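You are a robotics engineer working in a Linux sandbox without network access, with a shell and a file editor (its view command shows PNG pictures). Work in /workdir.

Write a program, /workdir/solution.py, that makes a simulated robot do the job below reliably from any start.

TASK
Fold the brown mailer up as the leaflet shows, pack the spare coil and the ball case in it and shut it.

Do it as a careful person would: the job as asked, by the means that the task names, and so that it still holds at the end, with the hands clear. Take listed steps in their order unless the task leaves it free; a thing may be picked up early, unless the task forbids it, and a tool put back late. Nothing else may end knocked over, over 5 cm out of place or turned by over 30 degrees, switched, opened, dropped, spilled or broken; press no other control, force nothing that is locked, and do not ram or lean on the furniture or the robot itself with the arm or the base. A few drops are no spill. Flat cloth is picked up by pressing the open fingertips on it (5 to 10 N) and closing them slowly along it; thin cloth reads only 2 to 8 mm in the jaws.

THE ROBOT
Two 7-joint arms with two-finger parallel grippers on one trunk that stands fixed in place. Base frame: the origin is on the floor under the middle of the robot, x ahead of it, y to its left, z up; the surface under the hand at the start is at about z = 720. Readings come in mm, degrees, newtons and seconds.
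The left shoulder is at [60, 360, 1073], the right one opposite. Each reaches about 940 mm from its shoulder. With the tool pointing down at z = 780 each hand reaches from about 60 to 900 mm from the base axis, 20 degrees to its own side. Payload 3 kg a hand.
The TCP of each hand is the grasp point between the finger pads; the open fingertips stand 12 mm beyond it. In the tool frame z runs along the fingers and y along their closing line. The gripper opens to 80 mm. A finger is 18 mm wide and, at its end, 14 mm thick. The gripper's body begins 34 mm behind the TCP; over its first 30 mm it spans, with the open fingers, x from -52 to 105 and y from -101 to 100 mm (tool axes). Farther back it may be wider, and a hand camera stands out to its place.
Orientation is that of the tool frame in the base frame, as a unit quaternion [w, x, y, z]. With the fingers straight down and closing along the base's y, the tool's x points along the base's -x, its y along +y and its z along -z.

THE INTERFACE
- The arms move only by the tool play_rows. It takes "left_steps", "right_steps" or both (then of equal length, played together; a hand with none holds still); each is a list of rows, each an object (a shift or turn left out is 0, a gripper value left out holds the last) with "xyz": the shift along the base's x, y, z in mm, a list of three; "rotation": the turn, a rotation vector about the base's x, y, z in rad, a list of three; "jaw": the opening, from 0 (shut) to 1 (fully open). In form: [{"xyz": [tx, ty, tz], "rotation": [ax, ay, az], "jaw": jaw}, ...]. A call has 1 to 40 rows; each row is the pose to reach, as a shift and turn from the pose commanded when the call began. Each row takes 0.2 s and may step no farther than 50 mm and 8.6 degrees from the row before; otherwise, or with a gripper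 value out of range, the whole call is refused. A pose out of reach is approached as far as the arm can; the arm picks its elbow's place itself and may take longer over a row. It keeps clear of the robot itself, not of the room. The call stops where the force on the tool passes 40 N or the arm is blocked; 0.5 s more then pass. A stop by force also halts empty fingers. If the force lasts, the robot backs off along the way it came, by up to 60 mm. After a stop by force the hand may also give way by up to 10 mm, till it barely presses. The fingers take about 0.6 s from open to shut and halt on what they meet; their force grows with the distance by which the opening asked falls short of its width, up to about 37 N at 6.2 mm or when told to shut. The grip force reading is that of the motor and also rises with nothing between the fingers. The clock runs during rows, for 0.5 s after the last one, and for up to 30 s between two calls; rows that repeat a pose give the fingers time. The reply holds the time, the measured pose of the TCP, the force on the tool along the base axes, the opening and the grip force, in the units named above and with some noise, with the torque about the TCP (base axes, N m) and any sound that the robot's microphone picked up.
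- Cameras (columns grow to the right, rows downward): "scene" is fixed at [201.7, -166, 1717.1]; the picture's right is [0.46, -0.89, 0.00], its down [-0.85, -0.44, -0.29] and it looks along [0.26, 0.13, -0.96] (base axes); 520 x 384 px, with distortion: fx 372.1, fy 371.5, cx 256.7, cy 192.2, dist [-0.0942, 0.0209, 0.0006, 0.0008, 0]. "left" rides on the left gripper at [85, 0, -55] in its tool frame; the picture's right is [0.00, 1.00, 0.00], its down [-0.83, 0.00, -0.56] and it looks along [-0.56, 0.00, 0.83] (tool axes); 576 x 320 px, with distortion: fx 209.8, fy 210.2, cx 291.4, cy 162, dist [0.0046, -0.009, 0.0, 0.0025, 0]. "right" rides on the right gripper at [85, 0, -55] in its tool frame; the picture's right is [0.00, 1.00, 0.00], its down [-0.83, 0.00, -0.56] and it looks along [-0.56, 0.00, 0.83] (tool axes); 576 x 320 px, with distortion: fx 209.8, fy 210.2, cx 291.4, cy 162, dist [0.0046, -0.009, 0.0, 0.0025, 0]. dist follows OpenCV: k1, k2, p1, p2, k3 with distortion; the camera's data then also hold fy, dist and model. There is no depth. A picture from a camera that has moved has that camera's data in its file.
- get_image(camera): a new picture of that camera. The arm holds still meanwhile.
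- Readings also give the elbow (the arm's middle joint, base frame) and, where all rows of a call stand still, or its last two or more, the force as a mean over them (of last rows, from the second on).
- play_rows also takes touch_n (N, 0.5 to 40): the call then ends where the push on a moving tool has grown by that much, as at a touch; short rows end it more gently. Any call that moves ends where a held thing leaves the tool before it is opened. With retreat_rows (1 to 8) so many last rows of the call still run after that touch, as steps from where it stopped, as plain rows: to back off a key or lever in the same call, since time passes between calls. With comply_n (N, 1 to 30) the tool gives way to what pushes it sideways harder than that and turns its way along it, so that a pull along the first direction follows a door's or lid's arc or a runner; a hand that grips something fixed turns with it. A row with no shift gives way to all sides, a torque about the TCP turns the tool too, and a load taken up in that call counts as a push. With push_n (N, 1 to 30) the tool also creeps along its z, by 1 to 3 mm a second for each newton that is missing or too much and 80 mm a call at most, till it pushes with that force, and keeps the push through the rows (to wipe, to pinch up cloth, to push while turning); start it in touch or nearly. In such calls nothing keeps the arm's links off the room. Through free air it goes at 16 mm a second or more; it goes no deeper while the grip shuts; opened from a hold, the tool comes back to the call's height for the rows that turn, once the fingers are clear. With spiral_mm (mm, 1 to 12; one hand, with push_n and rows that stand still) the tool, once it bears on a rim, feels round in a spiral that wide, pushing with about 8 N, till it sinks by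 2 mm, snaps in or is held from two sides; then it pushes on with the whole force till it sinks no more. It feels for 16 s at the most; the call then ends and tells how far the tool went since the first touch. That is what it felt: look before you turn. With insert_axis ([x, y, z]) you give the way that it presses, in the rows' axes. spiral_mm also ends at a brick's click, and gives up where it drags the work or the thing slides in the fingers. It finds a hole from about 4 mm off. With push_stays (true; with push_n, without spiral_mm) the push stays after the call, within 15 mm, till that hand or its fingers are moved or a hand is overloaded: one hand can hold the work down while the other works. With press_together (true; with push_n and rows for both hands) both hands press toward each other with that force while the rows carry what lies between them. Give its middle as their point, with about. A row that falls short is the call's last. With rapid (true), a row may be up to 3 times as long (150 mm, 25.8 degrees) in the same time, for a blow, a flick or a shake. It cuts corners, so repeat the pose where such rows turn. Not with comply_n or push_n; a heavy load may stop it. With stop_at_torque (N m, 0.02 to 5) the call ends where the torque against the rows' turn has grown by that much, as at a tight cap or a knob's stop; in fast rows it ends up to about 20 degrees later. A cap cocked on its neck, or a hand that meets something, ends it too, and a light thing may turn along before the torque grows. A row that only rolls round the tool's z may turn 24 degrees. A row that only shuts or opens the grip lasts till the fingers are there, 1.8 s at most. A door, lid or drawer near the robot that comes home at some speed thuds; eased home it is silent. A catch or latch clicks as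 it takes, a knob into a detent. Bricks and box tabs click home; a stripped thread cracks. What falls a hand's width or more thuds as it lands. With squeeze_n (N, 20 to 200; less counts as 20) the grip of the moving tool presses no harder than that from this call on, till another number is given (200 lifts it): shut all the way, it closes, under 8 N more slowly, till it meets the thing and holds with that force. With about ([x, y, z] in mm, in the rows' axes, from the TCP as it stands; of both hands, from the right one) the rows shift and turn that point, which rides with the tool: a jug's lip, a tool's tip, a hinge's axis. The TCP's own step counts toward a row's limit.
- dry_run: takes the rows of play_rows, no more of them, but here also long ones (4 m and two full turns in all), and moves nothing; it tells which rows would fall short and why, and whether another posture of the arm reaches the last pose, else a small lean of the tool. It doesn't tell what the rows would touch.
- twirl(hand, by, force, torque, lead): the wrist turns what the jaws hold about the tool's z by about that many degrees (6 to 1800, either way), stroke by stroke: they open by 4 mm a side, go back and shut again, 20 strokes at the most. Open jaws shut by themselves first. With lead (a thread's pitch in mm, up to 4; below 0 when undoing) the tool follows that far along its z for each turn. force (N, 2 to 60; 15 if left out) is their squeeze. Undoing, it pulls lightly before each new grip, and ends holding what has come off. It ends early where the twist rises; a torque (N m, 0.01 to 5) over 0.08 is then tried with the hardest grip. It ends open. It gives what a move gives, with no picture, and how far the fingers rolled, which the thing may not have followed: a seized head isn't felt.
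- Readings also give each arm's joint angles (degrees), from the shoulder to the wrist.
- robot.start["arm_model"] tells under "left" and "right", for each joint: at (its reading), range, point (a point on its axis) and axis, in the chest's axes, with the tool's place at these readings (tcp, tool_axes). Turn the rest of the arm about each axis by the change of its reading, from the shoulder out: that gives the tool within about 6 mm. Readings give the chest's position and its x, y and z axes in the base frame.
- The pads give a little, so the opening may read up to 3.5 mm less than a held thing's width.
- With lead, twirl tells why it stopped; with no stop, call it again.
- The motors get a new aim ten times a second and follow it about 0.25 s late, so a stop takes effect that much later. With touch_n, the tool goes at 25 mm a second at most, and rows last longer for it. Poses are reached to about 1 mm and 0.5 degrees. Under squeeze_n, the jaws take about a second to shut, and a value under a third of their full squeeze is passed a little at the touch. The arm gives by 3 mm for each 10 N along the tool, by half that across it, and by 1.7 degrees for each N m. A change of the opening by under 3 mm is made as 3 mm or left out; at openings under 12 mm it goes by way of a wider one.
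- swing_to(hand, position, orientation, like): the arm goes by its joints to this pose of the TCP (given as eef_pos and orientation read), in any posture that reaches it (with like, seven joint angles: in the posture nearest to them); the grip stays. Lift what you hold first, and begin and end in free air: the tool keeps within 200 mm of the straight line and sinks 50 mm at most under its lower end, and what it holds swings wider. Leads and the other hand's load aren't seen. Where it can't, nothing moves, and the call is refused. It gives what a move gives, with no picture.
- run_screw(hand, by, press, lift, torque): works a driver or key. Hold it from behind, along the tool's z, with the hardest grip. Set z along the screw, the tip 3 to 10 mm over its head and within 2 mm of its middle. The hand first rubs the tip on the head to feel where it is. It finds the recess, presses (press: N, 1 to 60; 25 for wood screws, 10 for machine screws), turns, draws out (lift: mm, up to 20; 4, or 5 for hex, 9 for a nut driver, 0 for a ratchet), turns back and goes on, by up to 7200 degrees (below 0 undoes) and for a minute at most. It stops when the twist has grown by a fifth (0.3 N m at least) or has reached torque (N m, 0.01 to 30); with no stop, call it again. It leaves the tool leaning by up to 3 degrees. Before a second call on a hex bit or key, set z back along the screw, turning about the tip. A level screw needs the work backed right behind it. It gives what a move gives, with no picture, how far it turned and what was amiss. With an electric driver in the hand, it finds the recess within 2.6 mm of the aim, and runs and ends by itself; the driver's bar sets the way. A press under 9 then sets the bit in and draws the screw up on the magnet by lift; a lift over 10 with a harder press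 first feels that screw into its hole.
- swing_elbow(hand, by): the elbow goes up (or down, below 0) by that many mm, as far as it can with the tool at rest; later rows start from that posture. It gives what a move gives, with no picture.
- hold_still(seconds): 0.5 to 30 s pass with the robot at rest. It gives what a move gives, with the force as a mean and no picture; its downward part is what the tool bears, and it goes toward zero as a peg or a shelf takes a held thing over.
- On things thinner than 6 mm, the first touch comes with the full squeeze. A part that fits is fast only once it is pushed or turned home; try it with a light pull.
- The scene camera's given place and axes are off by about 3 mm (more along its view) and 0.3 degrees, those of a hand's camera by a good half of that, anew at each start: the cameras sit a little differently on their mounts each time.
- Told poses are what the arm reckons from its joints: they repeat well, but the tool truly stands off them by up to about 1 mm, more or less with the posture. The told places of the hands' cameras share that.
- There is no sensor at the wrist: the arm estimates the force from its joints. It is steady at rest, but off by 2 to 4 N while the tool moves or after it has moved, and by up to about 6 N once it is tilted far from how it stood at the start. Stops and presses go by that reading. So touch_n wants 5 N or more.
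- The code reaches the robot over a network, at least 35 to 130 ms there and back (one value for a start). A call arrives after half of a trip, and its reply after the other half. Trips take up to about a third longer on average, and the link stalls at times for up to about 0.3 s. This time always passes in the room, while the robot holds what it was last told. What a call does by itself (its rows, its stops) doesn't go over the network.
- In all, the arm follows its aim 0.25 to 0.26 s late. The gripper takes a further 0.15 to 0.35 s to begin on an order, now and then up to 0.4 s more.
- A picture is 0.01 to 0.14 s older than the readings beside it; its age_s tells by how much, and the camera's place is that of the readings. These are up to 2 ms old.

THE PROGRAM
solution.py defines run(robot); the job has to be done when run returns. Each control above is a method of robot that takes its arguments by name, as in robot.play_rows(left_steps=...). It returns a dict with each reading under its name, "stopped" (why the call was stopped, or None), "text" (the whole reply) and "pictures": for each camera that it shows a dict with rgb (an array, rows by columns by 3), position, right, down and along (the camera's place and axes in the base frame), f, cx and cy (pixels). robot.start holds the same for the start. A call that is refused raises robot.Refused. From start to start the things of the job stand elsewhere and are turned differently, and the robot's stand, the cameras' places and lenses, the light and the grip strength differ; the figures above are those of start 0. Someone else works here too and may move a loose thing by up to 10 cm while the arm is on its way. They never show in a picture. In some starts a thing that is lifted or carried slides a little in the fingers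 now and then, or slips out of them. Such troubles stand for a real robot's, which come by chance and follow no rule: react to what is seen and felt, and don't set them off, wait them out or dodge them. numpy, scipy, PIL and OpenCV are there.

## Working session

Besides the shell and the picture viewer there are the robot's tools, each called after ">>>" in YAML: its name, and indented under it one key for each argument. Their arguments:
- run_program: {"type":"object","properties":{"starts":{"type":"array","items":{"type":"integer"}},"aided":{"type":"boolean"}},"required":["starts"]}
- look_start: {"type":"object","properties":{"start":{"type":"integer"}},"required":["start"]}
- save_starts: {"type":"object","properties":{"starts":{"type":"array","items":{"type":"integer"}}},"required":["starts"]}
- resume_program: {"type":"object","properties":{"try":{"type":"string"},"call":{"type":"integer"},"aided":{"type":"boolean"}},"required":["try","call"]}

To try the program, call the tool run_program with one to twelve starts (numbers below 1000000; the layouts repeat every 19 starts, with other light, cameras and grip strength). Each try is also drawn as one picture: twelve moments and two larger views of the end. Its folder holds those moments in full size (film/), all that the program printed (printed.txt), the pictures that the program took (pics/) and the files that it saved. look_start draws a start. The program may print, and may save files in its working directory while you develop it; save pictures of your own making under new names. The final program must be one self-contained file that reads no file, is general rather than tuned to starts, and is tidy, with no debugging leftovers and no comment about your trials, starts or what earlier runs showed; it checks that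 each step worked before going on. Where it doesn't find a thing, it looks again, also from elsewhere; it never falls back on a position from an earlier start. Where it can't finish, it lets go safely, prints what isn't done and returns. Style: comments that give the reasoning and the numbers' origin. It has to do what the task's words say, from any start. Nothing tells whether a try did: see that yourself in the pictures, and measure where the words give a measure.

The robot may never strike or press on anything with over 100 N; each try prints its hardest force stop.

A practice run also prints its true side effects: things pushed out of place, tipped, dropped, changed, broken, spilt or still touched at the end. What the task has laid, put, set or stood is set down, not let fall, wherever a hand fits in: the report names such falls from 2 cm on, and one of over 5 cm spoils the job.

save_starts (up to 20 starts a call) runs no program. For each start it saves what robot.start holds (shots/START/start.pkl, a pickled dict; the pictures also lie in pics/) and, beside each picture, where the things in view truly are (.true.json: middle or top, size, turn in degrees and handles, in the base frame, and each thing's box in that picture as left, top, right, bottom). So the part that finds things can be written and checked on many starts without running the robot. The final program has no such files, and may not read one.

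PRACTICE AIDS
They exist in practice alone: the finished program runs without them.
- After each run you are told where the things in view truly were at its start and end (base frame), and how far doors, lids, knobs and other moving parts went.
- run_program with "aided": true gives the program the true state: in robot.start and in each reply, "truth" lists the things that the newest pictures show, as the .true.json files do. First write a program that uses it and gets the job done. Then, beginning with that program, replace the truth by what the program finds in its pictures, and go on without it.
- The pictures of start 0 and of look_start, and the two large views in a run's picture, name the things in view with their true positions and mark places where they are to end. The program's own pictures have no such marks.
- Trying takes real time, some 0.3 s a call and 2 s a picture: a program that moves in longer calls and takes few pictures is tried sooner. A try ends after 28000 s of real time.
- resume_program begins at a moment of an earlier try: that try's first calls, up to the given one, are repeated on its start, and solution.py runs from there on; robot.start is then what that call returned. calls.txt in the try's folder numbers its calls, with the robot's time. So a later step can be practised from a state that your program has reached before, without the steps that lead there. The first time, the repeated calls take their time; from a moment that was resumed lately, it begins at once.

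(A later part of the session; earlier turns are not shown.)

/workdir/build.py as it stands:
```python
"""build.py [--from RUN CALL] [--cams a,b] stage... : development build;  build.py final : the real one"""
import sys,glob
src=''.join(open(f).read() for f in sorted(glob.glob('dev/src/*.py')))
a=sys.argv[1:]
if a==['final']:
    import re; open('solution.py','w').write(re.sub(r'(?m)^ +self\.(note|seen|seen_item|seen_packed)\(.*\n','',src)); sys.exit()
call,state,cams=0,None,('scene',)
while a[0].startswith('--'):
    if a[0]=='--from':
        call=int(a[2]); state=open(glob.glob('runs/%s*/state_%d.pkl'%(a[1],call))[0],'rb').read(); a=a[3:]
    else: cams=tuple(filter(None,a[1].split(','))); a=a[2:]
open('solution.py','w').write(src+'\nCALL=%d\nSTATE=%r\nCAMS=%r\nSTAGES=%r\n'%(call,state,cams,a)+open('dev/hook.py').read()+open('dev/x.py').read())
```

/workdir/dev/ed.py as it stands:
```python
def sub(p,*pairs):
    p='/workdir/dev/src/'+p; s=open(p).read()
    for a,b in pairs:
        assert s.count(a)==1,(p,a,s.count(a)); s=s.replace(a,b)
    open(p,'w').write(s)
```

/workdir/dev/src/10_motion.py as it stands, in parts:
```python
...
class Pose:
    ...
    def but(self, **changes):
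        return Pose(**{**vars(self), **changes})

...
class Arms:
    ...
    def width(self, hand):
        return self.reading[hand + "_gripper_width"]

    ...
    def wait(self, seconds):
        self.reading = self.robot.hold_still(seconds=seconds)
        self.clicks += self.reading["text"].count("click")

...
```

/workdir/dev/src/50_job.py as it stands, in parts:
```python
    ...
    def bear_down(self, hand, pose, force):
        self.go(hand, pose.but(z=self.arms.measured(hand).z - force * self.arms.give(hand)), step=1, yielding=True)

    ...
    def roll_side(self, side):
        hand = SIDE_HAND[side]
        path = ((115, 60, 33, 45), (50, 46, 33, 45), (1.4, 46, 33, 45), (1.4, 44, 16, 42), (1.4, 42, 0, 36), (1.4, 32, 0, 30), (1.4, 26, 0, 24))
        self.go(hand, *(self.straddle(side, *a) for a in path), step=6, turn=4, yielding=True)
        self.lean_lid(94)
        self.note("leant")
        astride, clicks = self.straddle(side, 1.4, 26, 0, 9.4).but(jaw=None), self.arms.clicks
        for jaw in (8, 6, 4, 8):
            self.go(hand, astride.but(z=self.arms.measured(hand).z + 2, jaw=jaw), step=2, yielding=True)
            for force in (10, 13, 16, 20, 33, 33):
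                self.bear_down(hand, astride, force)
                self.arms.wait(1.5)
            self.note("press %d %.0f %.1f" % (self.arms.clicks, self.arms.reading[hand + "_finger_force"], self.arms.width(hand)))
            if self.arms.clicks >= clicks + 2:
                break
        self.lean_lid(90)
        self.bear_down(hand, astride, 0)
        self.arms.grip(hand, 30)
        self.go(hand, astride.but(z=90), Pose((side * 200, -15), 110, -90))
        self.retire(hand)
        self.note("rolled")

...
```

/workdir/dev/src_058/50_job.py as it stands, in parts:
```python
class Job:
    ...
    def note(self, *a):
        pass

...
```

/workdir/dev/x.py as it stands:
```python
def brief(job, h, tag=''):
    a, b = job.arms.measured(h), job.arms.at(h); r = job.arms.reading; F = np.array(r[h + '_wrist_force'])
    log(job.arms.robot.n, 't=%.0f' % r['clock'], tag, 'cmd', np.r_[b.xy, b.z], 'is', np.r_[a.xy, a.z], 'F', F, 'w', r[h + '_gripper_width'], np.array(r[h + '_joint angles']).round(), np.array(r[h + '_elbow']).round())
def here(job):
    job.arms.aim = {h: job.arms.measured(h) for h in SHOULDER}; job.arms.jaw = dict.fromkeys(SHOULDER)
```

```bash
cd /workdir && for s in 31 35 37 33; do echo "# $s"; grep -E "leant|press [0-9] |rolled|heard" runs/082_start$s/log.txt | cut -c1-200; done
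```

```text
# 31
272 t=531 leant: box(0 -5 0) lbe=90 lfe=90 liw=131 low=90 lwt=26 l=16 tf=-7 || l(-78 -14 39) e(0 1 1) F(-1 -2 3) w24 | r(51 41 193) e(3 2 5) F(7 2 9) w3 | 
286 t=555 press 0 15 9.0: box(-1 -5 0) liw=117 lwt=63 || l(-86 -13 32) e(-1 2 12) F(-8 -6 27) w9 | r(50 40 193) e(2 1 5) F(4 1 9) w3 | 
300 t=577 press 0 26 9.0: box(-1 -6 0)  || l(-86 -14 33) e(-1 1 13) F(-9 -7 31) w9 | r(50 40 193) e(2 1 5) F(4 1 9) w3 | 
314 t=599 press 0 43 9.0: box(-1 -6 0) liw=114 lwt=66 || l(-85 -14 32) e(0 1 13) F(-8 -6 30) w9 | r(50 40 193) e(2 1 5) F(5 1 10) w3 | 
   ! 324 ['heard: click, click']
328 t=622 press 2 11 9.6: box(-1 -6 0) bw=88 liw=98 lwt=83 l=7 || l(-85 -13 30) e(0 2 13) F(-8 -7 31) w10 | r(50 39 194) e(2 1 6) F(5 0 11) w3 | 
336 t=637 rolled: box(-2 -6 0) z3 tilt3 tf=1 || r(48 54 194) e(0 1 6) F(2 1 12) w3 | 
371 t=703 leant: box(0 -1 0) l=11 rbe=90 rfe=90 riw=137 row=90 rwt=19 tf=-7 || l(-48 41 193) e(0 2 5) F(2 2 11) w3 | r(77 -15 39) e(0 0 1) F(0 -1 4) w23 | 
   ! 381 ['heard: click, click']
385 t=727 press 4 10 9.6: box(0 -1 0) l=7 riw=92 rwt=88 || l(-48 40 193) e(0 1 5) F(0 0 12) w3 | r(85 -13 29) e(0 2 13) F(6 -5 33) w10 | 
393 t=742 rolled: box(0 -1 0) z3 tilt3 tf=-1 || l(-48 54 193) e(0 1 6) F(-1 1 12) w3 | 
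# 35
262 t=516 leant: box(1 0 0) lbe=90 lfe=90 liw=130 low=90 lwt=28 l=17 tf=-9 || l(-78 -15 39) e(0 0 1) F(-1 0 4) w22 | r(51 41 190) e(3 2 4) F(6 2 7) w2 | 
276 t=538 press 0 19 8.8: box(0 0 0) liw=118 lwt=62 || l(-86 -13 33) e(-1 2 12) F(-8 -7 29) w9 | r(50 40 190) e(2 1 4) F(3 1 6) w2 | 
290 t=560 press 0 22 9.1: box(0 -1 0) liw=111 lwt=69 || l(-85 -13 32) e(0 2 14) F(-7 -10 34) w9 | r(50 39 190) e(2 1 5) F(3 0 7) w2 | 
304 t=582 press 0 42 8.8: box(0 -2 0)  || l(-85 -14 32) e(0 1 14) F(-8 -8 34) w9 | r(50 40 190) e(2 1 5) F(3 1 7) w2 | 
   ! 305 ['heard: click, click']
318 t=604 press 2 10 9.4: box(0 -2 0) bw=88 liw=90 lwt=90 l=9 || l(-85 -14 30) e(0 1 14) F(-7 -10 36) w9 | r(49 39 191) e(1 0 5) F(4 0 10) w2 | 
326 t=618 rolled: box(0 -1 0) z3 tilt3 tf=-2 || r(49 53 191) e(1 1 6) F(1 -1 10) w2 | 
359 t=679 leant: box(-1 1 0) l=12 rbe=90 rfe=90 riw=136 row=90 rwt=21 tf=-8 || l(-50 41 193) e(-2 2 5) F(-2 1 9) w2 | r(78 -15 39) e(0 0 1) F(0 2 4) w23 | 
   ! 369 ['heard: click, click']
373 t=703 press 4 10 9.4: box(0 1 0) l=7 riw=92 rwt=89 || l(-49 40 193) e(-1 1 5) F(0 -1 9) w2 | r(85 -13 29) e(0 2 14) F(8 -6 32) w9 | 
381 t=719 rolled: box(0 1 0) z5 tilt5 tf=-3 || l(-49 54 193) e(-1 1 6) F(0 0 11) w2 | 
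# 37
247 t=499 leant: box(0 -6 0) lbe=90 lfe=90 liw=129 low=90 lwt=27 l=17 tf=-7 || l(-78 -14 39) e(0 1 1) F(-5 0 3) w25 | r(50 41 191) e(2 3 5) F(10 2 12) w2 | 
261 t=521 press 0 10 9.4: box(-1 -6 0) liw=109 lwt=70 || l(-86 -12 32) e(-1 3 13) F(-11 -6 33) w9 | r(49 40 191) e(1 1 5) F(9 1 11) w2 | 
275 t=543 press 0 20 9.1: box(-1 -7 0) liw=107 lwt=74 || l(-86 -13 31) e(-1 2 13) F(-12 -8 32) w9 | r(49 40 191) e(1 1 5) F(10 1 12) w2 | 
289 t=565 press 0 26 9.1: box(0 -7 0)  || l(-86 -13 31) e(-1 2 13) F(-12 -9 33) w9 | r(50 40 191) e(2 1 5) F(9 2 12) w2 | 
   ! 299 ['heard: click, click']
303 t=587 press 2 10 9.4: box(0 -7 1) bw=86 liw=97 lwt=84 l=10 || l(-86 -13 30) e(-1 2 13) F(-10 -7 32) w9 | r(49 40 192) e(1 1 6) F(10 1 14) w2 | 
311 t=602 rolled: box(-3 -6 0) z4 tilt4 tf=-1 || r(48 53 192) e(0 1 5) F(5 0 12) w2 | 
344 t=665 leant: box(-1 1 -1) l=13 rbe=90 rfe=90 riw=137 row=90 rwt=19 tf=-9 || l(-49 40 192) e(-1 1 4) F(0 1 8) w2 | r(77 -15 39) e(-1 0 1) F(-1 0 4) w24 | 
   ! 354 ['heard: click, click']
358 t=688 press 4 10 9.4: box(0 0 0) bw=90 l=8 riw=94 rwt=86 || l(-48 39 192) e(0 0 5) F(2 0 9) w2 | r(85 -14 30) e(0 1 13) F(10 -8 34) w9 | 
366 t=703 rolled: box(0 0 0) z5 tilt5 tf=-2 || l(-48 54 193) e(0 1 6) F(0 0 12) w2 | 
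# 33
263 t=519 leant: box(0 -4 -1) lbe=90 lfe=90 liw=131 low=90 lwt=27 l=15 tf=-7 || l(-77 -15 38) e(0 0 0) F(0 -1 3) w24 | r(51 41 195) e(3 2 5) F(6 3 11) w3 | 
   ! 273 ['heard: click, click']
277 t=542 press 2 8 10.3: box(-2 -4 -1) bw=87 liw=91 lwt=89 l=9 || l(-86 -12 30) e(-1 3 12) F(-8 -6 35) w10 | r(49 40 195) e(1 1 5) F(4 1 12) w3 | 
285 t=558 rolled: box(-2 -4 -1) z2 tilt2 l=5 tf=0 || r(49 54 195) e(1 1 6) F(3 2 11) w3 | 
318 t=623 leant: box(0 -1 0) l=10 rbe=90 rfe=90 riw=136 row=90 rwt=21 tf=-7 || l(-49 41 192) e(-1 2 5) F(0 3 13) w3 | r(78 -16 39) e(0 -1 1) F(2 2 1) w23 | 
   ! 328 ['heard: click, click']
332 t=647 press 4 8 10.3: box(1 -1 1) bw=90 l=6 riw=91 rwt=89 || l(-49 40 193) e(-1 1 5) F(0 1 12) w3 | r(85 -13 30) e(0 2 13) F(10 -4 33) w10 | 
340 t=663 rolled: box(1 -1 0) z3 tilt2 l=4 tf=-1 || l(-49 53 193) e(-1 1 5) F(1 1 13) w3 | 
```

```bash
cd /workdir && python3 - <<'E'
import sys; sys.path.insert(0,'dev')
from ed import sub
sub('50_job.py',
('''        for jaw in (8, 6, 4, 8):
''','''        jaw = 8
        for _ in range(6):
'''),
('''            if self.arms.clicks >= clicks + 2:
                break
''','''            if self.arms.clicks >= clicks + 2:
                break
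            jaw += -1.5 if self.arms.width(hand) > 10 else 0.5
'''))
E
grep "after 4" runs/082_start3[157]/log.txt; python3 build.py --from 083_start34 253 '5:11'
```

```text
runs/082_start31/log.txt:== call 255 after 4
runs/082_start35/log.txt:== call 247 after 4
runs/082_start37/log.txt:== call 230 after 4
```

>>> resume_program:
  try: "083_start34"
  call: 253
  aided: true

```text
start 34: the program ran to its end; ended at 906 s after 256 calls; force stops 0; side effects: none; picture: runs/084_start34/film.png
truly, at the start (base frame, mm): brown mailer middle [491.0, 86.0, 721.0], turned -125.0 degrees; spare coil middle [633.0, 281.0, 729.0], turned -51.0 degrees; brown mailer inside top [494.0, 84.0, 723.0], turned -125.0 degrees; ball case middle [600.0, -195.0, 729.0], turned -172.0 degrees; brown mailer left front ear middle [487.0, 222.0, 721.0], turned to -0.0 degrees (shut 90.0, open 0.0); brown mailer left outer wall middle [560.0, 183.0, 721.0], turned to -0.0 degrees (shut 90.0, open 0.0); brown mailer left wall top middle [579.0, 211.0, 721.0], turned to 0.0 degrees (shut 90.0, open 0.0); brown mailer left inner wall middle [599.0, 238.0, 721.0], turned to 0.0 degrees (shut 90.0, open 0.0); brown mailer front wall middle [423.0, 134.0, 721.0], turned to 0.0 degrees (shut 90.0, open 0.0); brown mailer left back ear middle [620.0, 127.0, 721.0], turned to 0.0 degrees (shut 90.0, open 0.0); brown mailer right lid wing middle [568.0, -90.0, 721.0], turned to 0.0 degrees (shut 90.0, open 0.0); brown mailer tuck flap middle [688.0, -54.0, 721.0], turned to -0.0 degrees (shut 90.0, open 0.0); brown mailer back wall middle [559.0, 38.0, 721.0], turned to -0.0 degrees (shut 90.0, open 0.0); brown mailer right front ear middle [362.0, 45.0, 721.0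], turned to -0.0 degrees (shut 90.0, open 0.0); brown mailer lid middle [625.0, -9.0, 721.0], turned to -0.0 degrees (shut 90.0, open 0.0); brown mailer right outer wall middle [422.0, -11.0, 721.0], turned to -0.0 degrees (shut 90.0, open 0.0)
truly, at the end (base frame, mm): brown mailer left wall top middle [503.0, 108.0, 783.0], turned to 87.2 degrees (shut 90.0, open 0.0); brown mailer right wall top middle [501.0, -63.0, 783.0], turned to 88.7 degrees (shut 90.0, open 0.0); brown mailer left outer wall middle [503.0, 111.0, 752.0], turned to 89.5 degrees (shut 90.0, open 0.0); brown mailer left lid wing middle [504.0, 99.0, 758.0], turned to 91.2 degrees (shut 90.0, open 0.0); brown mailer right outer wall middle [501.0, -66.0, 752.0], turned to 89.5 degrees (shut 90.0, open 0.0); brown mailer right lid wing middle [502.0, -54.0, 758.0], turned to 91.8 degrees (shut 90.0, open 0.0); brown mailer left inner wall middle [503.0, 104.0, 753.0], turned to 92.1 degrees (shut 90.0, open 0.0); brown mailer right inner wall middle [501.0, -59.0, 753.0], turned to 90.6 degrees (shut 90.0, open 0.0); brown mailer lid middle [502.0, 22.0, 780.0], turned to 91.5 degrees (shut 90.0, open 0.0); brown mailer back wall middle [554.0, 22.0, 752.0], turned to 91.1 degrees (shut 90.0, open 0.0); brown mailer front wall middle [449.0, 23.0, 752.0], turned to 89.3 degrees (shut 90.0, open 0.0)
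truly, parts that move: brown mailer left front ear turns from 90 (shut) to 0 (open) degrees: -0 at the start, -0 to 90 on the way, 89.4 at the end; brown mailer left outer wall turns from 90 (shut) to 0 (open) degrees: -0 at the start, -1.6 to 90.5 on the way, 89.5 at the end; brown mailer left wall top turns from 90 (shut) to 0 (open) degrees: 0 at the start, -0.9 to 89.1 on the way, 87.2 at the end; brown mailer left inner wall turns from 90 (shut) to 0 (open) degrees: 0 at the start, 0 to 131.7 on the way, 92.1 at the end; brown mailer front wall turns from 90 (shut) to 0 (open) degrees: 0 at the start, 0 to 89.6 on the way, 89.3 at the end; brown mailer left back ear turns from 90 (shut) to 0 (open) degrees: 0 at the start, 0 to 91.1 on the way, 89.4 at the end; brown mailer right lid wing turns from 90 (shut) to 0 (open) degrees: 0 at the start, 0 to 154 on the way, 91.8 at the end; brown mailer tuck flap turns from 90 (shut) to 0 (open) degrees: -0 at the start, -8.8 to 107.4 on the way, 88.1 at the end
```

```bash
cd /workdir && cat runs/084*/log.txt | cut -c1-170 | grep -vE "LOOK (0.9|1.0)"
```

```text
260 t=482 raised: box(1 0 0) z2 tilt1 lbe=90 lfe=90 liw=22 low=90 lwt=-1 || l(-75 -15 104) e(0 0 -1) F(-2 -1 -4) w3 | r(53 53 194) e(1 2 5) F(0 2 13) w3 | 
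264 t=488 side: box(1 -1 0) lbe=86 lfe=86 liw=39 low=50 || l(-190 -15 137) e(1 0 0) F(-1 0 2) w45 | r(51 53 193) e(-1 1 5) F(-4 3 11) w3 | 
   ! 266 ['stopped in row 4 (left hand): the held thing left the tool; the commanded pose is now the measured one']
270 t=504 leant: box(0 -2 0) lbe=90 lfe=90 liw=131 low=90 lwt=25 l=16 tf=-8 || l(-78 -15 38) e(0 0 0) F(-3 -2 1) w25 | r(50 41 192) e(2 2 4) F(5 2 10) w3 | 
284 t=527 press 0 8 10.7: box(-1 -2 0) liw=109 lwt=69 || l(-86 -13 32) e(-1 2 13) F(-10 -9 31) w11 | r(49 40 192) e(1 1 4) F(4 1 10) w3 | 
   ! 294 ['heard: click, click']
298 t=549 press 2 10 9.5: box(0 -2 0) bw=88 liw=94 lwt=86 l=10 || l(-85 -13 30) e(0 2 13) F(-8 -8 31) w10 | r(50 40 192) e(2 1 4) F(6 0 9) w3 | 
306 t=565 rolled: box(0 -2 1) z3 tilt3 liw=92 tf=-2 || r(49 54 192) e(1 1 6) F(1 1 13) w3 | 
== call 310 after 5
323 t=586 lid taken: box(0 -1 0) z1 tilt1 l=5 || l(-48 54 193) e(0 1 5) F(-1 1 12) w3 | 
324 t=586 LOOK 0.85 (497 23 -92) err(-0.6 0.6 0.7)
331 t=608 raised: box(-1 -1 -1) z3 tilt2 rbe=90 rfe=90 riw=22 row=90 || l(-50 55 193) e(-1 2 5) F(-2 1 13) w3 | r(75 -15 104) e(1 0 0) F(0 1 -2) w3 | 
335 t=615 side: box(0 1 1) z2 tilt2 rbe=86 rfe=85 riw=38 row=49 || l(-49 55 193) e(0 1 5) F(1 1 10) w3 | r(191 -15 137) e(0 0 0) F(0 -1 1) w44 | 
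339 t=628 leant: box(-1 1 0) l=12 rbe=90 rfe=90 riw=136 row=90 rwt=20 tf=-8 || l(-50 41 192) e(-2 2 4) F(-2 3 12) w3 | r(77 -15 39) e(-1 0 1) F(0 0 3) w24 | 
   ! 349 ['heard: click, click']
353 t=651 press 4 8 10.8: box(1 1 1) l=8 riw=91 rwt=89 || l(-48 40 192) e(0 1 5) F(0 2 12) w3 | r(86 -14 30) e(1 1 13) F(8 -5 34) w11 | 
361 t=667 rolled: box(0 1 0) z4 tilt3 tf=-2 || l(-48 54 193) e(0 2 6) F(-1 1 13) w3 | 
== call 365 after 6
375 ITEM case 0.94 0.96 (505 -321 8) err(-0.5 -0.1 -0)
378 t=688 held 39.8:  || r(345 18 18) e(1 0 0) F(0 -1 0) w40 | 
382 t=695 low: box(0 3 1) l=5 || r(28 -3 34) e(0 0 0) F(0 1 0) w40 | 
391 PACKED case 0.67 [28.3 -1.7 12.   0. ]
== call 394 after 7
396 ITEM coil 0.91 0.88 (525 360 -2) err(0.2 -0.5 -49)
399 t=718 held 49.5:  || l(-339 20 18) e(0 0 0) F(1 0 0) w50 | 
403 t=725 low: box(0 3 0)  || l(-24 -3 34) e(0 0 0) F(-1 -1 0) w50 | 
412 PACKED coil 0.66 [-23.8  -2.2  12.    0. ]
== call 415 after 8
420 t=747 lid taken: box(0 2 0) l=2 || r(30 53 200) e(0 1 6) F(0 0 14) w3 | 
424 t=754 broken: box(2 1 0) llw=31 || l(-130 40 136) e(0 1 0) F(-1 3 2) w0 | r(31 52 200) e(0 0 6) F(0 -1 14) w3 | 
427 t=772 over: box(2 1 0) llw=153 || l(-49 19 136) e(0 -1 0) F(-2 0 0) w0 | r(31 53 200) e(0 1 6) F(0 1 12) w3 | 
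433 t=780 wing: box(2 1 0) llw=91 || r(31 53 200) e(0 1 5) F(0 0 11) w3 | 
446 t=796 lid taken: box(0 2 0)  || l(-30 53 199) e(0 1 6) F(-1 0 12) w3 | 
450 t=804 broken: box(0 1 1) rlw=32 || l(-31 52 199) e(0 0 5) F(-1 -2 12) w3 | r(130 40 136) e(1 0 1) F(0 1 -1) w0 | 
453 t=821 over: box(0 1 1) rlw=154 || l(-31 53 199) e(0 1 5) F(0 0 12) w3 | r(49 19 136) e(0 0 0) F(1 0 1) w0 | 
459 t=829 wing: box(0 1 1) rlw=92 || l(-31 52 199) e(0 1 5) F(0 0 12) w3 | 
== call 467 after 9
472 t=845 lid taken: box(1 2 0)  || l(0 54 199) e(0 1 6) F(-3 -2 11) w3 | 
475 t=859 flap over: box(2 4 0) l=5 tf=83 || l(1 17 166) e(1 0 2) F(-5 -4 4) w3 | 
483 t=870 flap: box(1 7 0) tf=47 || 
488 t=876 folded: box(1 2 0) l=10 tf=103 || l(0 41 146) e(0 0 1) F(0 -4 6) w66 | 
490 t=878 gripped: box(1 2 0) bw=90 l=14 tf=107 || l(0 28 144) e(0 0 1) F(-2 -3 5) w46 | 
492 t=883 entry: box(1 2 0) l=65 || l(0 -28 92) e(0 0 0) F(0 -2 2) w45 | 
   ! 493 ['stopped in row 3 (left hand): the held thing left the tool; the commanded pose is now the measured one']
496 t=885 in: box(1 2 0) l=80 tf=98 || l(0 -32 84) e(0 0 1) F(0 1 2) w44 | 
498 t=887 press (90, 0, 3): box(1 2 0) l=92 tf=88 || l(0 -31 74) e(0 0 1) F(0 0 3) w43 | 
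500 t=888 press (90, 0, 8): box(1 2 0)  || l(0 -31 73) e(0 0 5) F(-1 -1 11) w43 | 
== call 509 after 10
```

```bash
cd /workdir && python3 build.py --cams '' --from 082_start35 247 '5:6'
```

```text
(no output)
```

>>> resume_program:
  try: "082_start35"
  call: 247
  aided: true

```text
start 35: the program ran to its end; ended at 581 s after 49 calls; force stops 0; side effects: spares flap is still touched; picture: runs/085_start35/film.png
truly, at the start (base frame, mm): brown mailer middle [635.0, -32.0, 721.0], turned 71.0 degrees; spare coil middle [893.0, 382.0, 729.0], turned 63.0 degrees; brown mailer inside top [631.0, -31.0, 723.0], turned 71.0 degrees; ball case middle [795.0, -177.0, 729.0], turned -162.0 degrees; brown mailer left inner wall middle [574.0, -208.0, 721.0], turned to 0.0 degrees (shut 90.0, open 0.0); brown mailer left wall top middle [585.0, -177.0, 721.0], turned to 0.0 degrees (shut 90.0, open 0.0); brown mailer left back ear middle [523.0, -108.0, 721.0], turned to 0.0 degrees (shut 90.0, open 0.0); brown mailer left outer wall middle [596.0, -145.0, 721.0], turned to -0.0 degrees (shut 90.0, open 0.0); brown mailer left lid wing middle [447.0, -72.0, 721.0], turned to 0.0 degrees (shut 90.0, open 0.0); brown mailer left front ear middle [677.0, -161.0, 721.0], turned to -0.0 degrees (shut 90.0, open 0.0); brown mailer back wall middle [557.0, -5.0, 721.0], turned to -0.0 degrees (shut 90.0, open 0.0); brown mailer lid middle [480.0, 22.0, 721.0], turned to -0.0 degrees (shut 90.0, open 0.0); brown mailer tuck flap middle [407.0, 47.0, 721.0], turned to -0.0 degrees (shut 90.0, open 0.0); brown mailer front wall middle [713.0, -59.0, 721.0], turned to 0.0 degrees (shut 90.0, open 0.0)
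truly, at the end (base frame, mm): brown mailer middle [539.0, 24.0, 725.0], turned -92.0 degrees; spare coil middle [893.0, 382.0, 729.0], turned 63.0 degrees; brown mailer inside top [543.0, 23.0, 726.0], turned -92.0 degrees; ball case middle [579.0, -319.0, 729.0], turned -163.0 degrees; brown mailer tuck flap middle [594.0, 22.0, 911.0], turned to -1.9 degrees (shut 90.0, open 0.0); brown mailer lid middle [596.0, 22.0, 833.0], turned to 8.9 degrees (shut 90.0, open 0.0); brown mailer right lid wing middle [593.0, -78.0, 833.0], turned to 0.5 degrees (shut 90.0, open 0.0); brown mailer right back ear middle [569.0, -64.0, 753.0], turned to 85.8 degrees (shut 90.0, open 0.0); brown mailer back wall middle [595.0, 22.0, 752.0], turned to 86.9 degrees (shut 90.0, open 0.0); brown mailer left lid wing middle [600.0, 121.0, 833.0], turned to 0.2 degrees (shut 90.0, open 0.0); brown mailer right front ear middle [507.0, -62.0, 756.0], turned to 85.3 degrees (shut 90.0, open 0.0); brown mailer left wall top middle [546.0, 109.0, 786.0], turned to 79.6 degrees (shut 90.0, open 0.0); brown mailer front wall middle [487.0, 25.0, 758.0], turned to 88.0 degrees (shut 90.0, open 0.0); brown mailer right outer wall middle [535.0, -95.0, 725.0], turned to 0.8 degrees (shut 90.0, open 0.0); brown mailer left back ear middle [575.0, 108.0, 753.0], turned to 89.4 degrees (shut 90.0, open 0.0); brown mailer left inner wall middle [544.0, 105.0, 757.0], turned to 99.6 degrees (shut 90.0, open 0.0)
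truly, parts that move: brown mailer left inner wall turns from 90 (shut) to 0 (open) degrees: 0 at the start, 0 to 132.3 on the way, 99.6 at the end; brown mailer left wall top turns from 90 (shut) to 0 (open) degrees: 0 at the start, -0.6 to 80.9 on the way, 79.6 at the end; brown mailer left back ear turns from 90 (shut) to 0 (open) degrees: 0 at the start, 0 to 146.5 on the way, 89.4 at the end; brown mailer left outer wall turns from 90 (shut) to 0 (open) degrees: -0 at the start, -1.3 to 90.5 on the way, 89.6 at the end; brown mailer left lid wing turns from 90 (shut) to 0 (open) degrees: 0 at the start, 0 to 0.2 on the way, 0.2 at the end; brown mailer left front ear turns from 90 (shut) to 0 (open) degrees: -0 at the start, -28.4 to 143.1 on the way, 89.4 at the end; brown mailer back wall turns from 90 (shut) to 0 (open) degrees: -0 at the start, -0.1 to 87 on the way, 86.9 at the end; brown mailer lid turns from 90 (shut) to 0 (open) degrees: -0 at the start, -4.8 to 17 on the way, 8.9 at the end
```

```bash
cd /workdir && cat runs/085*/log.txt | cut -c1-170 
```

```text
253 t=497 raised:  || l(-76 -15 103) e(-1 0 -2) F(-4 -2 -5) w2 | r(52 52 192) e(1 1 6) F(0 -1 11) w2 | 
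256 t=503 side:  || l(-190 -16 137) e(1 -1 0) F(2 0 -1) w45 | r(50 51 192) e(-1 0 6) F(-3 1 10) w2 | 
259 t=517 leant:  || l(-78 -15 39) e(0 0 1) F(-1 -1 3) w24 | r(50 40 190) e(2 1 5) F(3 1 8) w2 | 
272 t=539 press 0 16 9.1:  || l(-86 -12 32) e(-1 3 14) F(-9 -9 32) w9 | r(49 39 190) e(1 1 5) F(2 2 6) w2 | 
   ! 284 ['heard: click, click']
285 t=561 press 2 17 9.4:  || l(-85 -13 31) e(0 2 13) F(-8 -10 32) w9 | r(50 40 191) e(2 1 5) F(3 0 9) w2 | 
292 t=576 rolled:  || r(49 54 192) e(1 1 7) F(1 -1 11) w2 | 
294 t=578 LOOK 0.97 (538 25 -92) err(1.8 0.6 -0.4) low=84/? lwt=85/80 liw=95/100
== call 296 after 5
```

```bash
cd /workdir && python3 - <<'E'
import sys; sys.path.insert(0,'dev')
from ed import sub
sub('50_job.py',
('''            jaw += -1.5 if self.arms.width(hand) > 10 else 0.5
''','''            jaw += -1.5 if self.arms.width(hand) > 10 else 0.5
        self.bear_down(hand, astride.but(jaw=14), 28)
        self.arms.wait(2)
        self.note("home")
'''))
E
python3 build.py --from 082_start31 255 '5:7'
```

```text
(no output)
```

>>> resume_program:
  try: "082_start31"
  call: 255
  aided: true

```text
start 31: the program ran to its end; ended at 751 s after 146 calls; force stops 2, the hardest at 40 N; side effects: spares flap is still touched; picture: runs/086_start31/film.png
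truly, at the start (base frame, mm): brown mailer middle [412.0, 16.0, 721.0], turned -78.0 degrees; spare coil middle [576.0, 246.0, 729.0], turned 111.0 degrees; brown mailer inside top [416.0, 16.0, 723.0], turned -78.0 degrees; ball case middle [616.0, -269.0, 729.0], turned 99.0 degrees; brown mailer left back ear middle [470.0, 138.0, 721.0], turned to 0.0 degrees (shut 90.0, open 0.0); brown mailer left lid wing middle [553.0, 147.0, 721.0], turned to 0.0 degrees (shut 90.0, open 0.0); brown mailer left wall top middle [381.0, 165.0, 721.0], turned to 0.0 degrees (shut 90.0, open 0.0); brown mailer left outer wall middle [388.0, 132.0, 721.0], turned to -0.0 degrees (shut 90.0, open 0.0); brown mailer left inner wall middle [374.0, 198.0, 721.0], turned to 0.0 degrees (shut 90.0, open 0.0); brown mailer back wall middle [494.0, 33.0, 721.0], turned to -0.0 degrees (shut 90.0, open 0.0); brown mailer lid middle [573.0, 50.0, 721.0], turned to -0.0 degrees (shut 90.0, open 0.0); brown mailer right inner wall middle [451.0, -167.0, 721.0], turned to 0.0 degrees (shut 90.0, open 0.0); brown mailer right wall top middle [444.0, -134.0, 721.0], turned to 0.0 degrees (shut 90.0, open 0.0); brown mailer tuck flap middle [649.0, 66.0, 721.0], turned to -0.0 degrees (shut 90.0, open 0.0); brown mailer right back ear middle [515.0, -73.0, 721.0], turned to 0.0 degrees (shut 90.0, open 0.0); brown mailer right outer wall middle [437.0, -101.0, 721.0], turned to -0.0 degrees (shut 90.0, open 0.0)
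truly, at the end (base frame, mm): brown mailer middle [506.0, 26.0, 724.0], turned -92.0 degrees; spare coil middle [460.0, 360.0, 729.0], turned 111.0 degrees; brown mailer inside top [510.0, 26.0, 726.0], turned -92.0 degrees; ball case middle [616.0, -269.0, 729.0], turned 99.0 degrees; brown mailer tuck flap middle [560.0, 25.0, 911.0], turned to -0.7 degrees (shut 90.0, open 0.0); brown mailer lid middle [561.0, 25.0, 833.0], turned to 4.4 degrees (shut 90.0, open 0.0); brown mailer left lid wing middle [564.0, 124.0, 833.0], turned to 0.3 degrees (shut 90.0, open 0.0); brown mailer left wall top middle [512.0, 111.0, 785.0], turned to 89.8 degrees (shut 90.0, open 0.0); brown mailer right lid wing middle [558.0, -75.0, 833.0], turned to 0.2 degrees (shut 90.0, open 0.0); brown mailer back wall middle [560.0, 25.0, 752.0], turned to 89.7 degrees (shut 90.0, open 0.0); brown mailer left inner wall middle [510.0, 108.0, 755.0], turned to 89.6 degrees (shut 90.0, open 0.0); brown mailer left outer wall middle [510.0, 115.0, 755.0], turned to 89.5 degrees (shut 90.0, open 0.0); brown mailer left front ear middle [481.0, 112.0, 755.0], turned to 89.4 degrees (shut 90.0, open 0.0); brown mailer right wall top middle [507.0, -59.0, 785.0], turned to 89.1 degrees (shut 90.0, open 0.0); brown mailer front wall middle [455.0, 28.0, 758.0], turned to 89.5 degrees (shut 90.0, open 0.0); brown mailer right back ear middle [534.0, -60.0, 752.0], turned to 89.5 degrees (shut 90.0, open 0.0)
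truly, parts that move: brown mailer left back ear turns from 90 (shut) to 0 (open) degrees: 0 at the start, 0 to 146.6 on the way, 89.5 at the end; brown mailer left lid wing turns from 90 (shut) to 0 (open) degrees: 0 at the start, 0 to 0.5 on the way, 0.3 at the end; brown mailer left wall top turns from 90 (shut) to 0 (open) degrees: 0 at the start, 0 to 91.2 on the way, 89.8 at the end; brown mailer left outer wall turns from 90 (shut) to 0 (open) degrees: -0 at the start, -0.6 to 90.5 on the way, 89.5 at the end; brown mailer left inner wall turns from 90 (shut) to 0 (open) degrees: 0 at the start, 0 to 131.6 on the way, 89.6 at the end; brown mailer back wall turns from 90 (shut) to 0 (open) degrees: -0 at the start, -0 to 90.5 on the way, 89.7 at the end; brown mailer lid turns from 90 (shut) to 0 (open) degrees: -0 at the start, -5.8 to 15.7 on the way, 4.4 at the end; brown mailer right inner wall turns from 90 (shut) to 0 (open) degrees: 0 at the start, 0 to 137.6 on the way, 90.2 at the end
```

```bash
cd /workdir && cat runs/086*/log.txt | cut -c1-170 
```

```text
262 t=507 raised: box(-2 -3 0) z2 tilt1 lbe=90 lfe=90 liw=20 low=90 || l(-76 -15 103) e(-1 0 -1) F(-3 -1 -6) w3 | r(51 53 194) e(1 1 6) F(2 1 11) w3 | 
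266 t=513 side: box(-2 -3 0) lbe=87 lfe=85 liw=38 low=50 || l(-191 -15 138) e(0 0 1) F(-1 0 0) w45 | r(50 52 194) e(0 1 6) F(-2 2 9) w3 | 
   ! 268 ['stopped in row 4 (left hand): the held thing left the tool; the commanded pose is now the measured one']
272 t=530 leant: box(0 -4 0) lbe=90 lfe=90 liw=132 low=90 lwt=25 l=15 tf=-7 || l(-77 -15 39) e(0 0 1) F(-1 -1 3) w24 | r(51 42 193) e(3 3 5) F(6 2 9) w3 | 
   ! 282 ['heard: click, click']
286 t=554 press 2 11 9.3: box(-1 -4 0) bw=88 liw=94 lwt=86 l=7 || l(-86 -12 30) e(-1 3 13) F(-5 -6 31) w9 | r(49 40 194) e(1 1 6) F(5 0 10) w3 | 
289 t=559 home: box(-2 -4 0) liw=89 lwt=91 || l(-86 -12 30) e(-1 3 11) F(-7 -3 28) w14 | r(49 40 194) e(1 1 6) F(4 0 10) w3 | 
297 t=574 rolled: box(-2 -4 0) z2 tilt2 l=4 tf=0 || r(48 53 194) e(0 1 6) F(1 0 12) w3 | 
299 t=576 LOOK 0.97 (506 24 -92) err(-1.7 -1.8 -0.2) low=86/? lwt=85/90 liw=95/89
== call 301 after 5
309 t=587 LOOK 0.99 (507 26 -92) err(0.1 -1.5 0.1)
314 t=594 lid taken: box(0 -2 0) z2 tilt1  || l(-48 54 193) e(0 2 6) F(0 0 11) w3 | 
315 t=594 LOOK 0.99 (507 26 -92) err(-0.3 -1.8 -0.0)
322 t=617 raised: box(0 -3 -1) z3 tilt1 rbe=90 rfe=90 riw=22 row=90 || l(-49 54 194) e(-1 2 6) F(-1 -1 12) w3 | r(75 -15 104) e(0 0 -1) F(2 0 -4) w3 | 
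326 t=624 side: box(1 -2 0) z2 tilt1 rbe=87 rfe=85 riw=38 row=50 || l(-48 53 193) e(1 1 6) F(1 -1 12) w3 | r(191 -16 137) e(0 -1 0) F(-1 1 0) w44 | 
330 t=638 leant: box(0 -1 0) l=10 rbe=90 rfe=90 riw=136 row=90 rwt=20 tf=-7 || l(-48 40 192) e(0 1 5) F(0 0 9) w3 | r(77 -15 39) e(0 0 1) F(-2 0 3) w23 | 
344 t=661 press 2 17 9.0: box(1 -1 0) riw=114 rwt=65 || l(-48 40 192) e(0 1 4) F(1 0 8) w3 | r(85 -13 32) e(0 2 13) F(7 -4 34) w9 | 
358 t=683 press 2 18 9.3: box(0 -2 0) riw=105 rwt=75 || l(-48 39 192) e(0 0 5) F(0 0 8) w3 | r(84 -14 31) e(-1 1 14) F(4 -7 34) w9 | 
372 t=705 press 2 43 9.0: box(0 -2 0) riw=102 rwt=78 || l(-48 39 192) e(0 0 4) F(0 0 8) w3 | r(84 -14 30) e(-1 1 14) F(5 -5 36) w9 | 
   ! 373 ['heard: click, click']
386 t=728 press 4 2 10.2: box(0 -1 0) l=6 riw=90 rwt=90 || l(-48 39 192) e(0 0 4) F(-1 1 7) w3 | r(84 -14 29) e(-1 1 14) F(4 -9 37) w10 | 
389 t=733 home: box(0 -1 0)  || l(-49 39 192) e(-1 1 4) F(-1 0 8) w3 | r(83 -13 29) e(-2 2 12) F(3 -4 31) w14 | 
397 t=748 rolled: box(0 -1 0) z3 tilt3 tf=-1 || l(-49 54 192) e(-1 2 6) F(-1 -1 12) w3 | 
399 t=749 LOOK 0.98 (509 27 -92) err(1.1 -2.6 0.2) row=87/? rwt=85/89 riw=95/90
== call 401 after 6
```

```bash
cd /workdir && python3 - <<'E'
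import sys; sys.path.insert(0,'dev')
from ed import sub
sub('50_job.py',
('''        jaw = 8
        for _ in range(6):
''','''        for jaw in (6, 8, 4, 8):
'''),
('''            if self.arms.clicks >= clicks + 2:
                break
            jaw += -1.5 if self.arms.width(hand) > 10 else 0.5
        self.bear_down(hand, astride.but(jaw=14), 28)
        self.arms.wait(2)
        self.note("home")
''','''            self.bear_down(hand, astride.but(jaw=14), 31)
            self.arms.wait(2)
            self.note("home")
            if self.arms.clicks >= clicks + 2:
                break
'''),('(10, 13, 16, 20, 33, 33)','(10, 13, 16, 20, 33)'))
E
python3 build.py --from 082_start31 255 '5:7'
```

```text
(no output)
```

>>> resume_program:
  try: "082_start31"
  call: 255
  aided: false

```text
start 31: the program ran to its end; ended at 706 s after 117 calls; force stops 1, the hardest at 40 N; side effects: spares flap is still touched; picture: runs/087_start31/film.png
truly, at the start (base frame, mm): brown mailer middle [412.0, 16.0, 721.0], turned -78.0 degrees; spare coil middle [576.0, 246.0, 729.0], turned 111.0 degrees; brown mailer inside top [416.0, 16.0, 723.0], turned -78.0 degrees; ball case middle [616.0, -269.0, 729.0], turned 99.0 degrees; brown mailer left back ear middle [470.0, 138.0, 721.0], turned to 0.0 degrees (shut 90.0, open 0.0); brown mailer left lid wing middle [553.0, 147.0, 721.0], turned to 0.0 degrees (shut 90.0, open 0.0); brown mailer left wall top middle [381.0, 165.0, 721.0], turned to 0.0 degrees (shut 90.0, open 0.0); brown mailer left outer wall middle [388.0, 132.0, 721.0], turned to -0.0 degrees (shut 90.0, open 0.0); brown mailer left inner wall middle [374.0, 198.0, 721.0], turned to 0.0 degrees (shut 90.0, open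 0.0); brown mailer back wall middle [494.0, 33.0, 721.0], turned to -0.0 degrees (shut 90.0, open 0.0); brown mailer lid middle [573.0, 50.0, 721.0], turned to -0.0 degrees (shut 90.0, open 0.0); brown mailer right inner wall middle [451.0, -167.0, 721.0], turned to 0.0 degrees (shut 90.0, open 0.0); brown mailer right wall top middle [444.0, -134.0, 721.0], turned to 0.0 degrees (shut 90.0, open 0.0); brown mailer tuck flap middle [649.0, 66.0, 721.0], turned to -0.0 degrees (shut 90.0, open 0.0); brown mailer right back ear middle [515.0, -73.0, 721.0], turned to 0.0 degrees (shut 90.0, open 0.0); brown mailer right outer wall middle [437.0, -101.0, 721.0], turned to -0.0 degrees (shut 90.0, open 0.0)
truly, at the end (base frame, mm): brown mailer middle [506.0, 27.0, 725.0], turned -92.0 degrees; spare coil middle [460.0, 360.0, 729.0], turned 111.0 degrees; brown mailer inside top [510.0, 26.0, 726.0], turned -92.0 degrees; ball case middle [616.0, -269.0, 729.0], turned 99.0 degrees; brown mailer tuck flap middle [561.0, 25.0, 911.0], turned to -0.9 degrees (shut 90.0, open 0.0); brown mailer lid middle [562.0, 25.0, 833.0], turned to 5.4 degrees (shut 90.0, open 0.0); brown mailer left lid wing middle [565.0, 124.0, 833.0], turned to 0.4 degrees (shut 90.0, open 0.0); brown mailer left wall top middle [513.0, 112.0, 786.0], turned to 89.6 degrees (shut 90.0, open 0.0); brown mailer right lid wing middle [559.0, -74.0, 833.0], turned to 0.2 degrees (shut 90.0, open 0.0); brown mailer back wall middle [561.0, 25.0, 752.0], turned to 89.2 degrees (shut 90.0, open 0.0); brown mailer left inner wall middle [511.0, 108.0, 756.0], turned to 89.7 degrees (shut 90.0, open 0.0); brown mailer left outer wall middle [511.0, 115.0, 755.0], turned to 89.5 degrees (shut 90.0,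 open 0.0); brown mailer right wall top middle [507.0, -59.0, 786.0], turned to 81.8 degrees (shut 90.0, open 0.0); brown mailer front wall middle [455.0, 28.0, 758.0], turned to 89.4 degrees (shut 90.0, open 0.0); brown mailer right inner wall middle [506.0, -55.0, 757.0], turned to 97.4 degrees (shut 90.0, open 0.0); brown mailer right back ear middle [535.0, -59.0, 752.0], turned to 89.5 degrees (shut 90.0, open 0.0)
truly, parts that move: brown mailer left back ear turns from 90 (shut) to 0 (open) degrees: 0 at the start, 0 to 90.3 on the way, 89.4 at the end; brown mailer left lid wing turns from 90 (shut) to 0 (open) degrees: 0 at the start, 0 to 0.4 on the way, 0.4 at the end; brown mailer left wall top turns from 90 (shut) to 0 (open) degrees: 0 at the start, 0 to 91.1 on the way, 89.6 at the end; brown mailer left outer wall turns from 90 (shut) to 0 (open) degrees: -0 at the start, -0 to 90.5 on the way, 89.5 at the end; brown mailer left inner wall turns from 90 (shut) to 0 (open) degrees: 0 at the start, 0 to 131.6 on the way, 89.7 at the end; brown mailer back wall turns from 90 (shut) to 0 (open) degrees: -0 at the start, -0 to 89.5 on the way, 89.2 at the end; brown mailer lid turns from 90 (shut) to 0 (open) degrees: -0 at the start, -0 to 15.8 on the way, 5.4 at the end; brown mailer right inner wall turns from 90 (shut) to 0 (open) degrees: 0 at the start, 0 to 137 on the way, 97.4 at the end
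```

```bash
cd /workdir && grep -E "press|home|heard|rolled|stopped" runs/087*/log.txt | cut -c1-170 
```

```text
   ! 268 ['stopped in row 4 (left hand): the held thing left the tool; the commanded pose is now the measured one']
284 t=550 press 0 27 9.0:  || l(-86 -14 38) e(-1 1 12) F(-9 -11 31) w9 | r(50 40 193) e(2 1 5) F(5 1 7) w3 | 
   ! 285 ['stopped in row 1 (left hand): the force on the tool passed its limit at 40 N']
289 t=558 home:  || l(-85 -14 32) e(0 1 7) F(-2 -1 19) w15 | r(49 40 193) e(1 1 5) F(3 0 11) w3 | 
   ! 299 ['heard: click, click']
301 t=577 press 2 17 9.3:  || l(-86 -14 31) e(-1 1 12) F(-8 -5 32) w9 | r(49 39 193) e(1 0 5) F(4 0 11) w3 | 
304 t=581 home:  || l(-85 -13 30) e(0 2 11) F(-5 -3 28) w14 | r(49 39 193) e(1 0 5) F(4 1 12) w3 | 
312 t=596 rolled:  || r(48 52 194) e(0 0 6) F(3 0 14) w3 | 
357 t=681 press 2 22 9.0:  || l(-48 40 192) e(0 1 4) F(-1 0 9) w3 | r(85 -14 36) e(0 1 11) F(5 -6 28) w9 | 
   ! 358 ['heard: click, click']
360 t=686 home:  || l(-48 40 193) e(0 1 5) F(-1 0 11) w3 | r(83 -14 30) e(-2 1 7) F(0 -4 18) w14 | 
368 t=701 rolled:  || l(-48 54 193) e(0 1 6) F(0 0 12) w3 | 
```

```bash
cd /workdir && python3 - <<'E'
import sys; sys.path.insert(0,'dev')
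from ed import sub
sub('50_job.py',
('''        for jaw in (6, 8, 4, 8):
''','''        jaw = 8
        for _ in range(5):
'''),
('''            self.bear_down(hand, astride.but(jaw=14), 31)
            self.arms.wait(2)
            self.note("home")
''','''            jaw += -1.5 if self.arms.width(hand) > 10 else 0.7
            for force in (22, 31, 31):
                self.bear_down(hand, astride.but(jaw=13), force)
                self.arms.wait(1)
            self.note("home")
'''),('(10, 13, 16, 20, 33)','(10, 13, 16, 20, 33, 33)'))
E
python3 build.py --from 082_start31 255 '5:7'
```

```text
(no output)
```

>>> resume_program:
  try: "082_start31"
  call: 255
  aided: true

```text
start 31: the program ran to its end; ended at 728 s after 133 calls; force stops 0; side effects: spares flap is still touched; picture: runs/088_start31/film.png
truly, at the start (base frame, mm): brown mailer middle [412.0, 16.0, 721.0], turned -78.0 degrees; spare coil middle [576.0, 246.0, 729.0], turned 111.0 degrees; brown mailer inside top [416.0, 16.0, 723.0], turned -78.0 degrees; ball case middle [616.0, -269.0, 729.0], turned 99.0 degrees; brown mailer left back ear middle [470.0, 138.0, 721.0], turned to 0.0 degrees (shut 90.0, open 0.0); brown mailer left lid wing middle [553.0, 147.0, 721.0], turned to 0.0 degrees (shut 90.0, open 0.0); brown mailer left wall top middle [381.0, 165.0, 721.0], turned to 0.0 degrees (shut 90.0, open 0.0); brown mailer left outer wall middle [388.0, 132.0, 721.0], turned to -0.0 degrees (shut 90.0, open 0.0); brown mailer left inner wall middle [374.0, 198.0, 721.0], turned to 0.0 degrees (shut 90.0, open 0.0); brown mailer back wall middle [494.0, 33.0, 721.0], turned to -0.0 degrees (shut 90.0, open 0.0); brown mailer lid middle [573.0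, 50.0, 721.0], turned to -0.0 degrees (shut 90.0, open 0.0); brown mailer right inner wall middle [451.0, -167.0, 721.0], turned to 0.0 degrees (shut 90.0, open 0.0); brown mailer right wall top middle [444.0, -134.0, 721.0], turned to 0.0 degrees (shut 90.0, open 0.0); brown mailer tuck flap middle [649.0, 66.0, 721.0], turned to -0.0 degrees (shut 90.0, open 0.0); brown mailer right back ear middle [515.0, -73.0, 721.0], turned to 0.0 degrees (shut 90.0, open 0.0); brown mailer right outer wall middle [437.0, -101.0, 721.0], turned to -0.0 degrees (shut 90.0, open 0.0)
truly, at the end (base frame, mm): brown mailer middle [505.0, 26.0, 725.0], turned -92.0 degrees; spare coil middle [460.0, 360.0, 729.0], turned 111.0 degrees; brown mailer inside top [509.0, 26.0, 726.0], turned -92.0 degrees; ball case middle [616.0, -269.0, 729.0], turned 99.0 degrees; brown mailer tuck flap middle [560.0, 24.0, 911.0], turned to -0.6 degrees (shut 90.0, open 0.0); brown mailer lid middle [561.0, 24.0, 833.0], turned to 4.9 degrees (shut 90.0, open 0.0); brown mailer left lid wing middle [565.0, 124.0, 833.0], turned to 0.4 degrees (shut 90.0, open 0.0); brown mailer left wall top middle [512.0, 112.0, 786.0], turned to 89.3 degrees (shut 90.0, open 0.0); brown mailer right lid wing middle [557.0, -75.0, 833.0], turned to 0.2 degrees (shut 90.0, open 0.0); brown mailer back wall middle [560.0, 24.0, 752.0], turned to 89.6 degrees (shut 90.0, open 0.0); brown mailer left inner wall middle [510.0, 108.0, 756.0], turned to 90.0 degrees (shut 90.0, open 0.0); brown mailer left outer wall middle [510.0, 115.0, 755.0], turned to 89.5 degrees (shut 90.0, open 0.0); brown mailer left front ear middle [481.0, 113.0, 756.0], turned to 89.4 degrees (shut 90.0, open 0.0); brown mailer right wall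 top middle [506.0, -59.0, 786.0], turned to 88.9 degrees (shut 90.0, open 0.0); brown mailer front wall middle [454.0, 28.0, 758.0], turned to 89.4 degrees (shut 90.0, open 0.0); brown mailer right back ear middle [533.0, -60.0, 752.0], turned to 89.5 degrees (shut 90.0, open 0.0)
truly, parts that move: brown mailer left back ear turns from 90 (shut) to 0 (open) degrees: 0 at the start, 0 to 90.3 on the way, 89.4 at the end; brown mailer left lid wing turns from 90 (shut) to 0 (open) degrees: 0 at the start, 0 to 0.4 on the way, 0.4 at the end; brown mailer left wall top turns from 90 (shut) to 0 (open) degrees: 0 at the start, 0 to 90.7 on the way, 89.3 at the end; brown mailer left outer wall turns from 90 (shut) to 0 (open) degrees: -0 at the start, -0 to 90.5 on the way, 89.5 at the end; brown mailer left inner wall turns from 90 (shut) to 0 (open) degrees: 0 at the start, 0 to 131.6 on the way, 90 at the end; brown mailer back wall turns from 90 (shut) to 0 (open) degrees: -0 at the start, -0 to 90 on the way, 89.6 at the end; brown mailer lid turns from 90 (shut) to 0 (open) degrees: -0 at the start, -0.7 to 15.9 on the way, 4.9 at the end; brown mailer right inner wall turns from 90 (shut) to 0 (open) degrees: 0 at the start, 0 to 137.2 on the way, 90.4 at the end
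```

```bash
cd /workdir && grep -E "press|home|heard|rolled|stopped" runs/088*/log.txt | cut -c1-170 
```

```text
   ! 268 ['stopped in row 4 (left hand): the held thing left the tool; the commanded pose is now the measured one']
   ! 282 ['heard: click, click']
286 t=555 press 2 12 9.3: box(-1 -4 0) bw=88 liw=96 lwt=84 l=8 || l(-86 -12 30) e(-1 3 13) F(-7 -5 30) w9 | r(49 40 194) e(1 1 6) F(6 -1 10) w3 | 
293 t=565 home: box(-2 -4 0) liw=90 lwt=91 || l(-85 -12 30) e(0 3 12) F(-8 -5 29) w13 | r(49 39 194) e(1 1 6) F(5 0 9) w3 | 
301 t=580 rolled: box(-2 -3 0) z3 tilt2 l=4 tf=0 || r(48 53 194) e(0 1 6) F(2 1 11) w3 | 
348 t=666 press 2 16 9.0: box(0 -1 0) riw=115 rwt=65 || l(-48 39 192) e(0 0 4) F(1 0 11) w3 | r(84 -13 32) e(-1 2 13) F(6 -5 31) w9 | 
355 t=675 home: box(0 -1 0) riw=108 rwt=70 || l(-48 39 192) e(0 0 4) F(0 0 11) w3 | r(83 -13 31) e(-2 2 13) F(3 -7 31) w13 | 
   ! 365 ['heard: click, click']
369 t=698 press 4 14 9.3: box(0 -2 0) l=7 riw=98 rwt=82 || l(-48 39 193) e(0 0 5) F(0 0 11) w3 | r(84 -14 30) e(-1 1 14) F(6 -7 35) w9 | 
376 t=708 home: box(0 -1 0) riw=90 rwt=90 || l(-48 39 192) e(0 0 4) F(0 -1 11) w3 | r(83 -13 29) e(-2 2 13) F(5 -4 30) w13 | 
384 t=723 rolled: box(0 -1 0) z3 tilt3 tf=0 || l(-48 54 193) e(0 1 6) F(-1 1 14) w3 | 
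```

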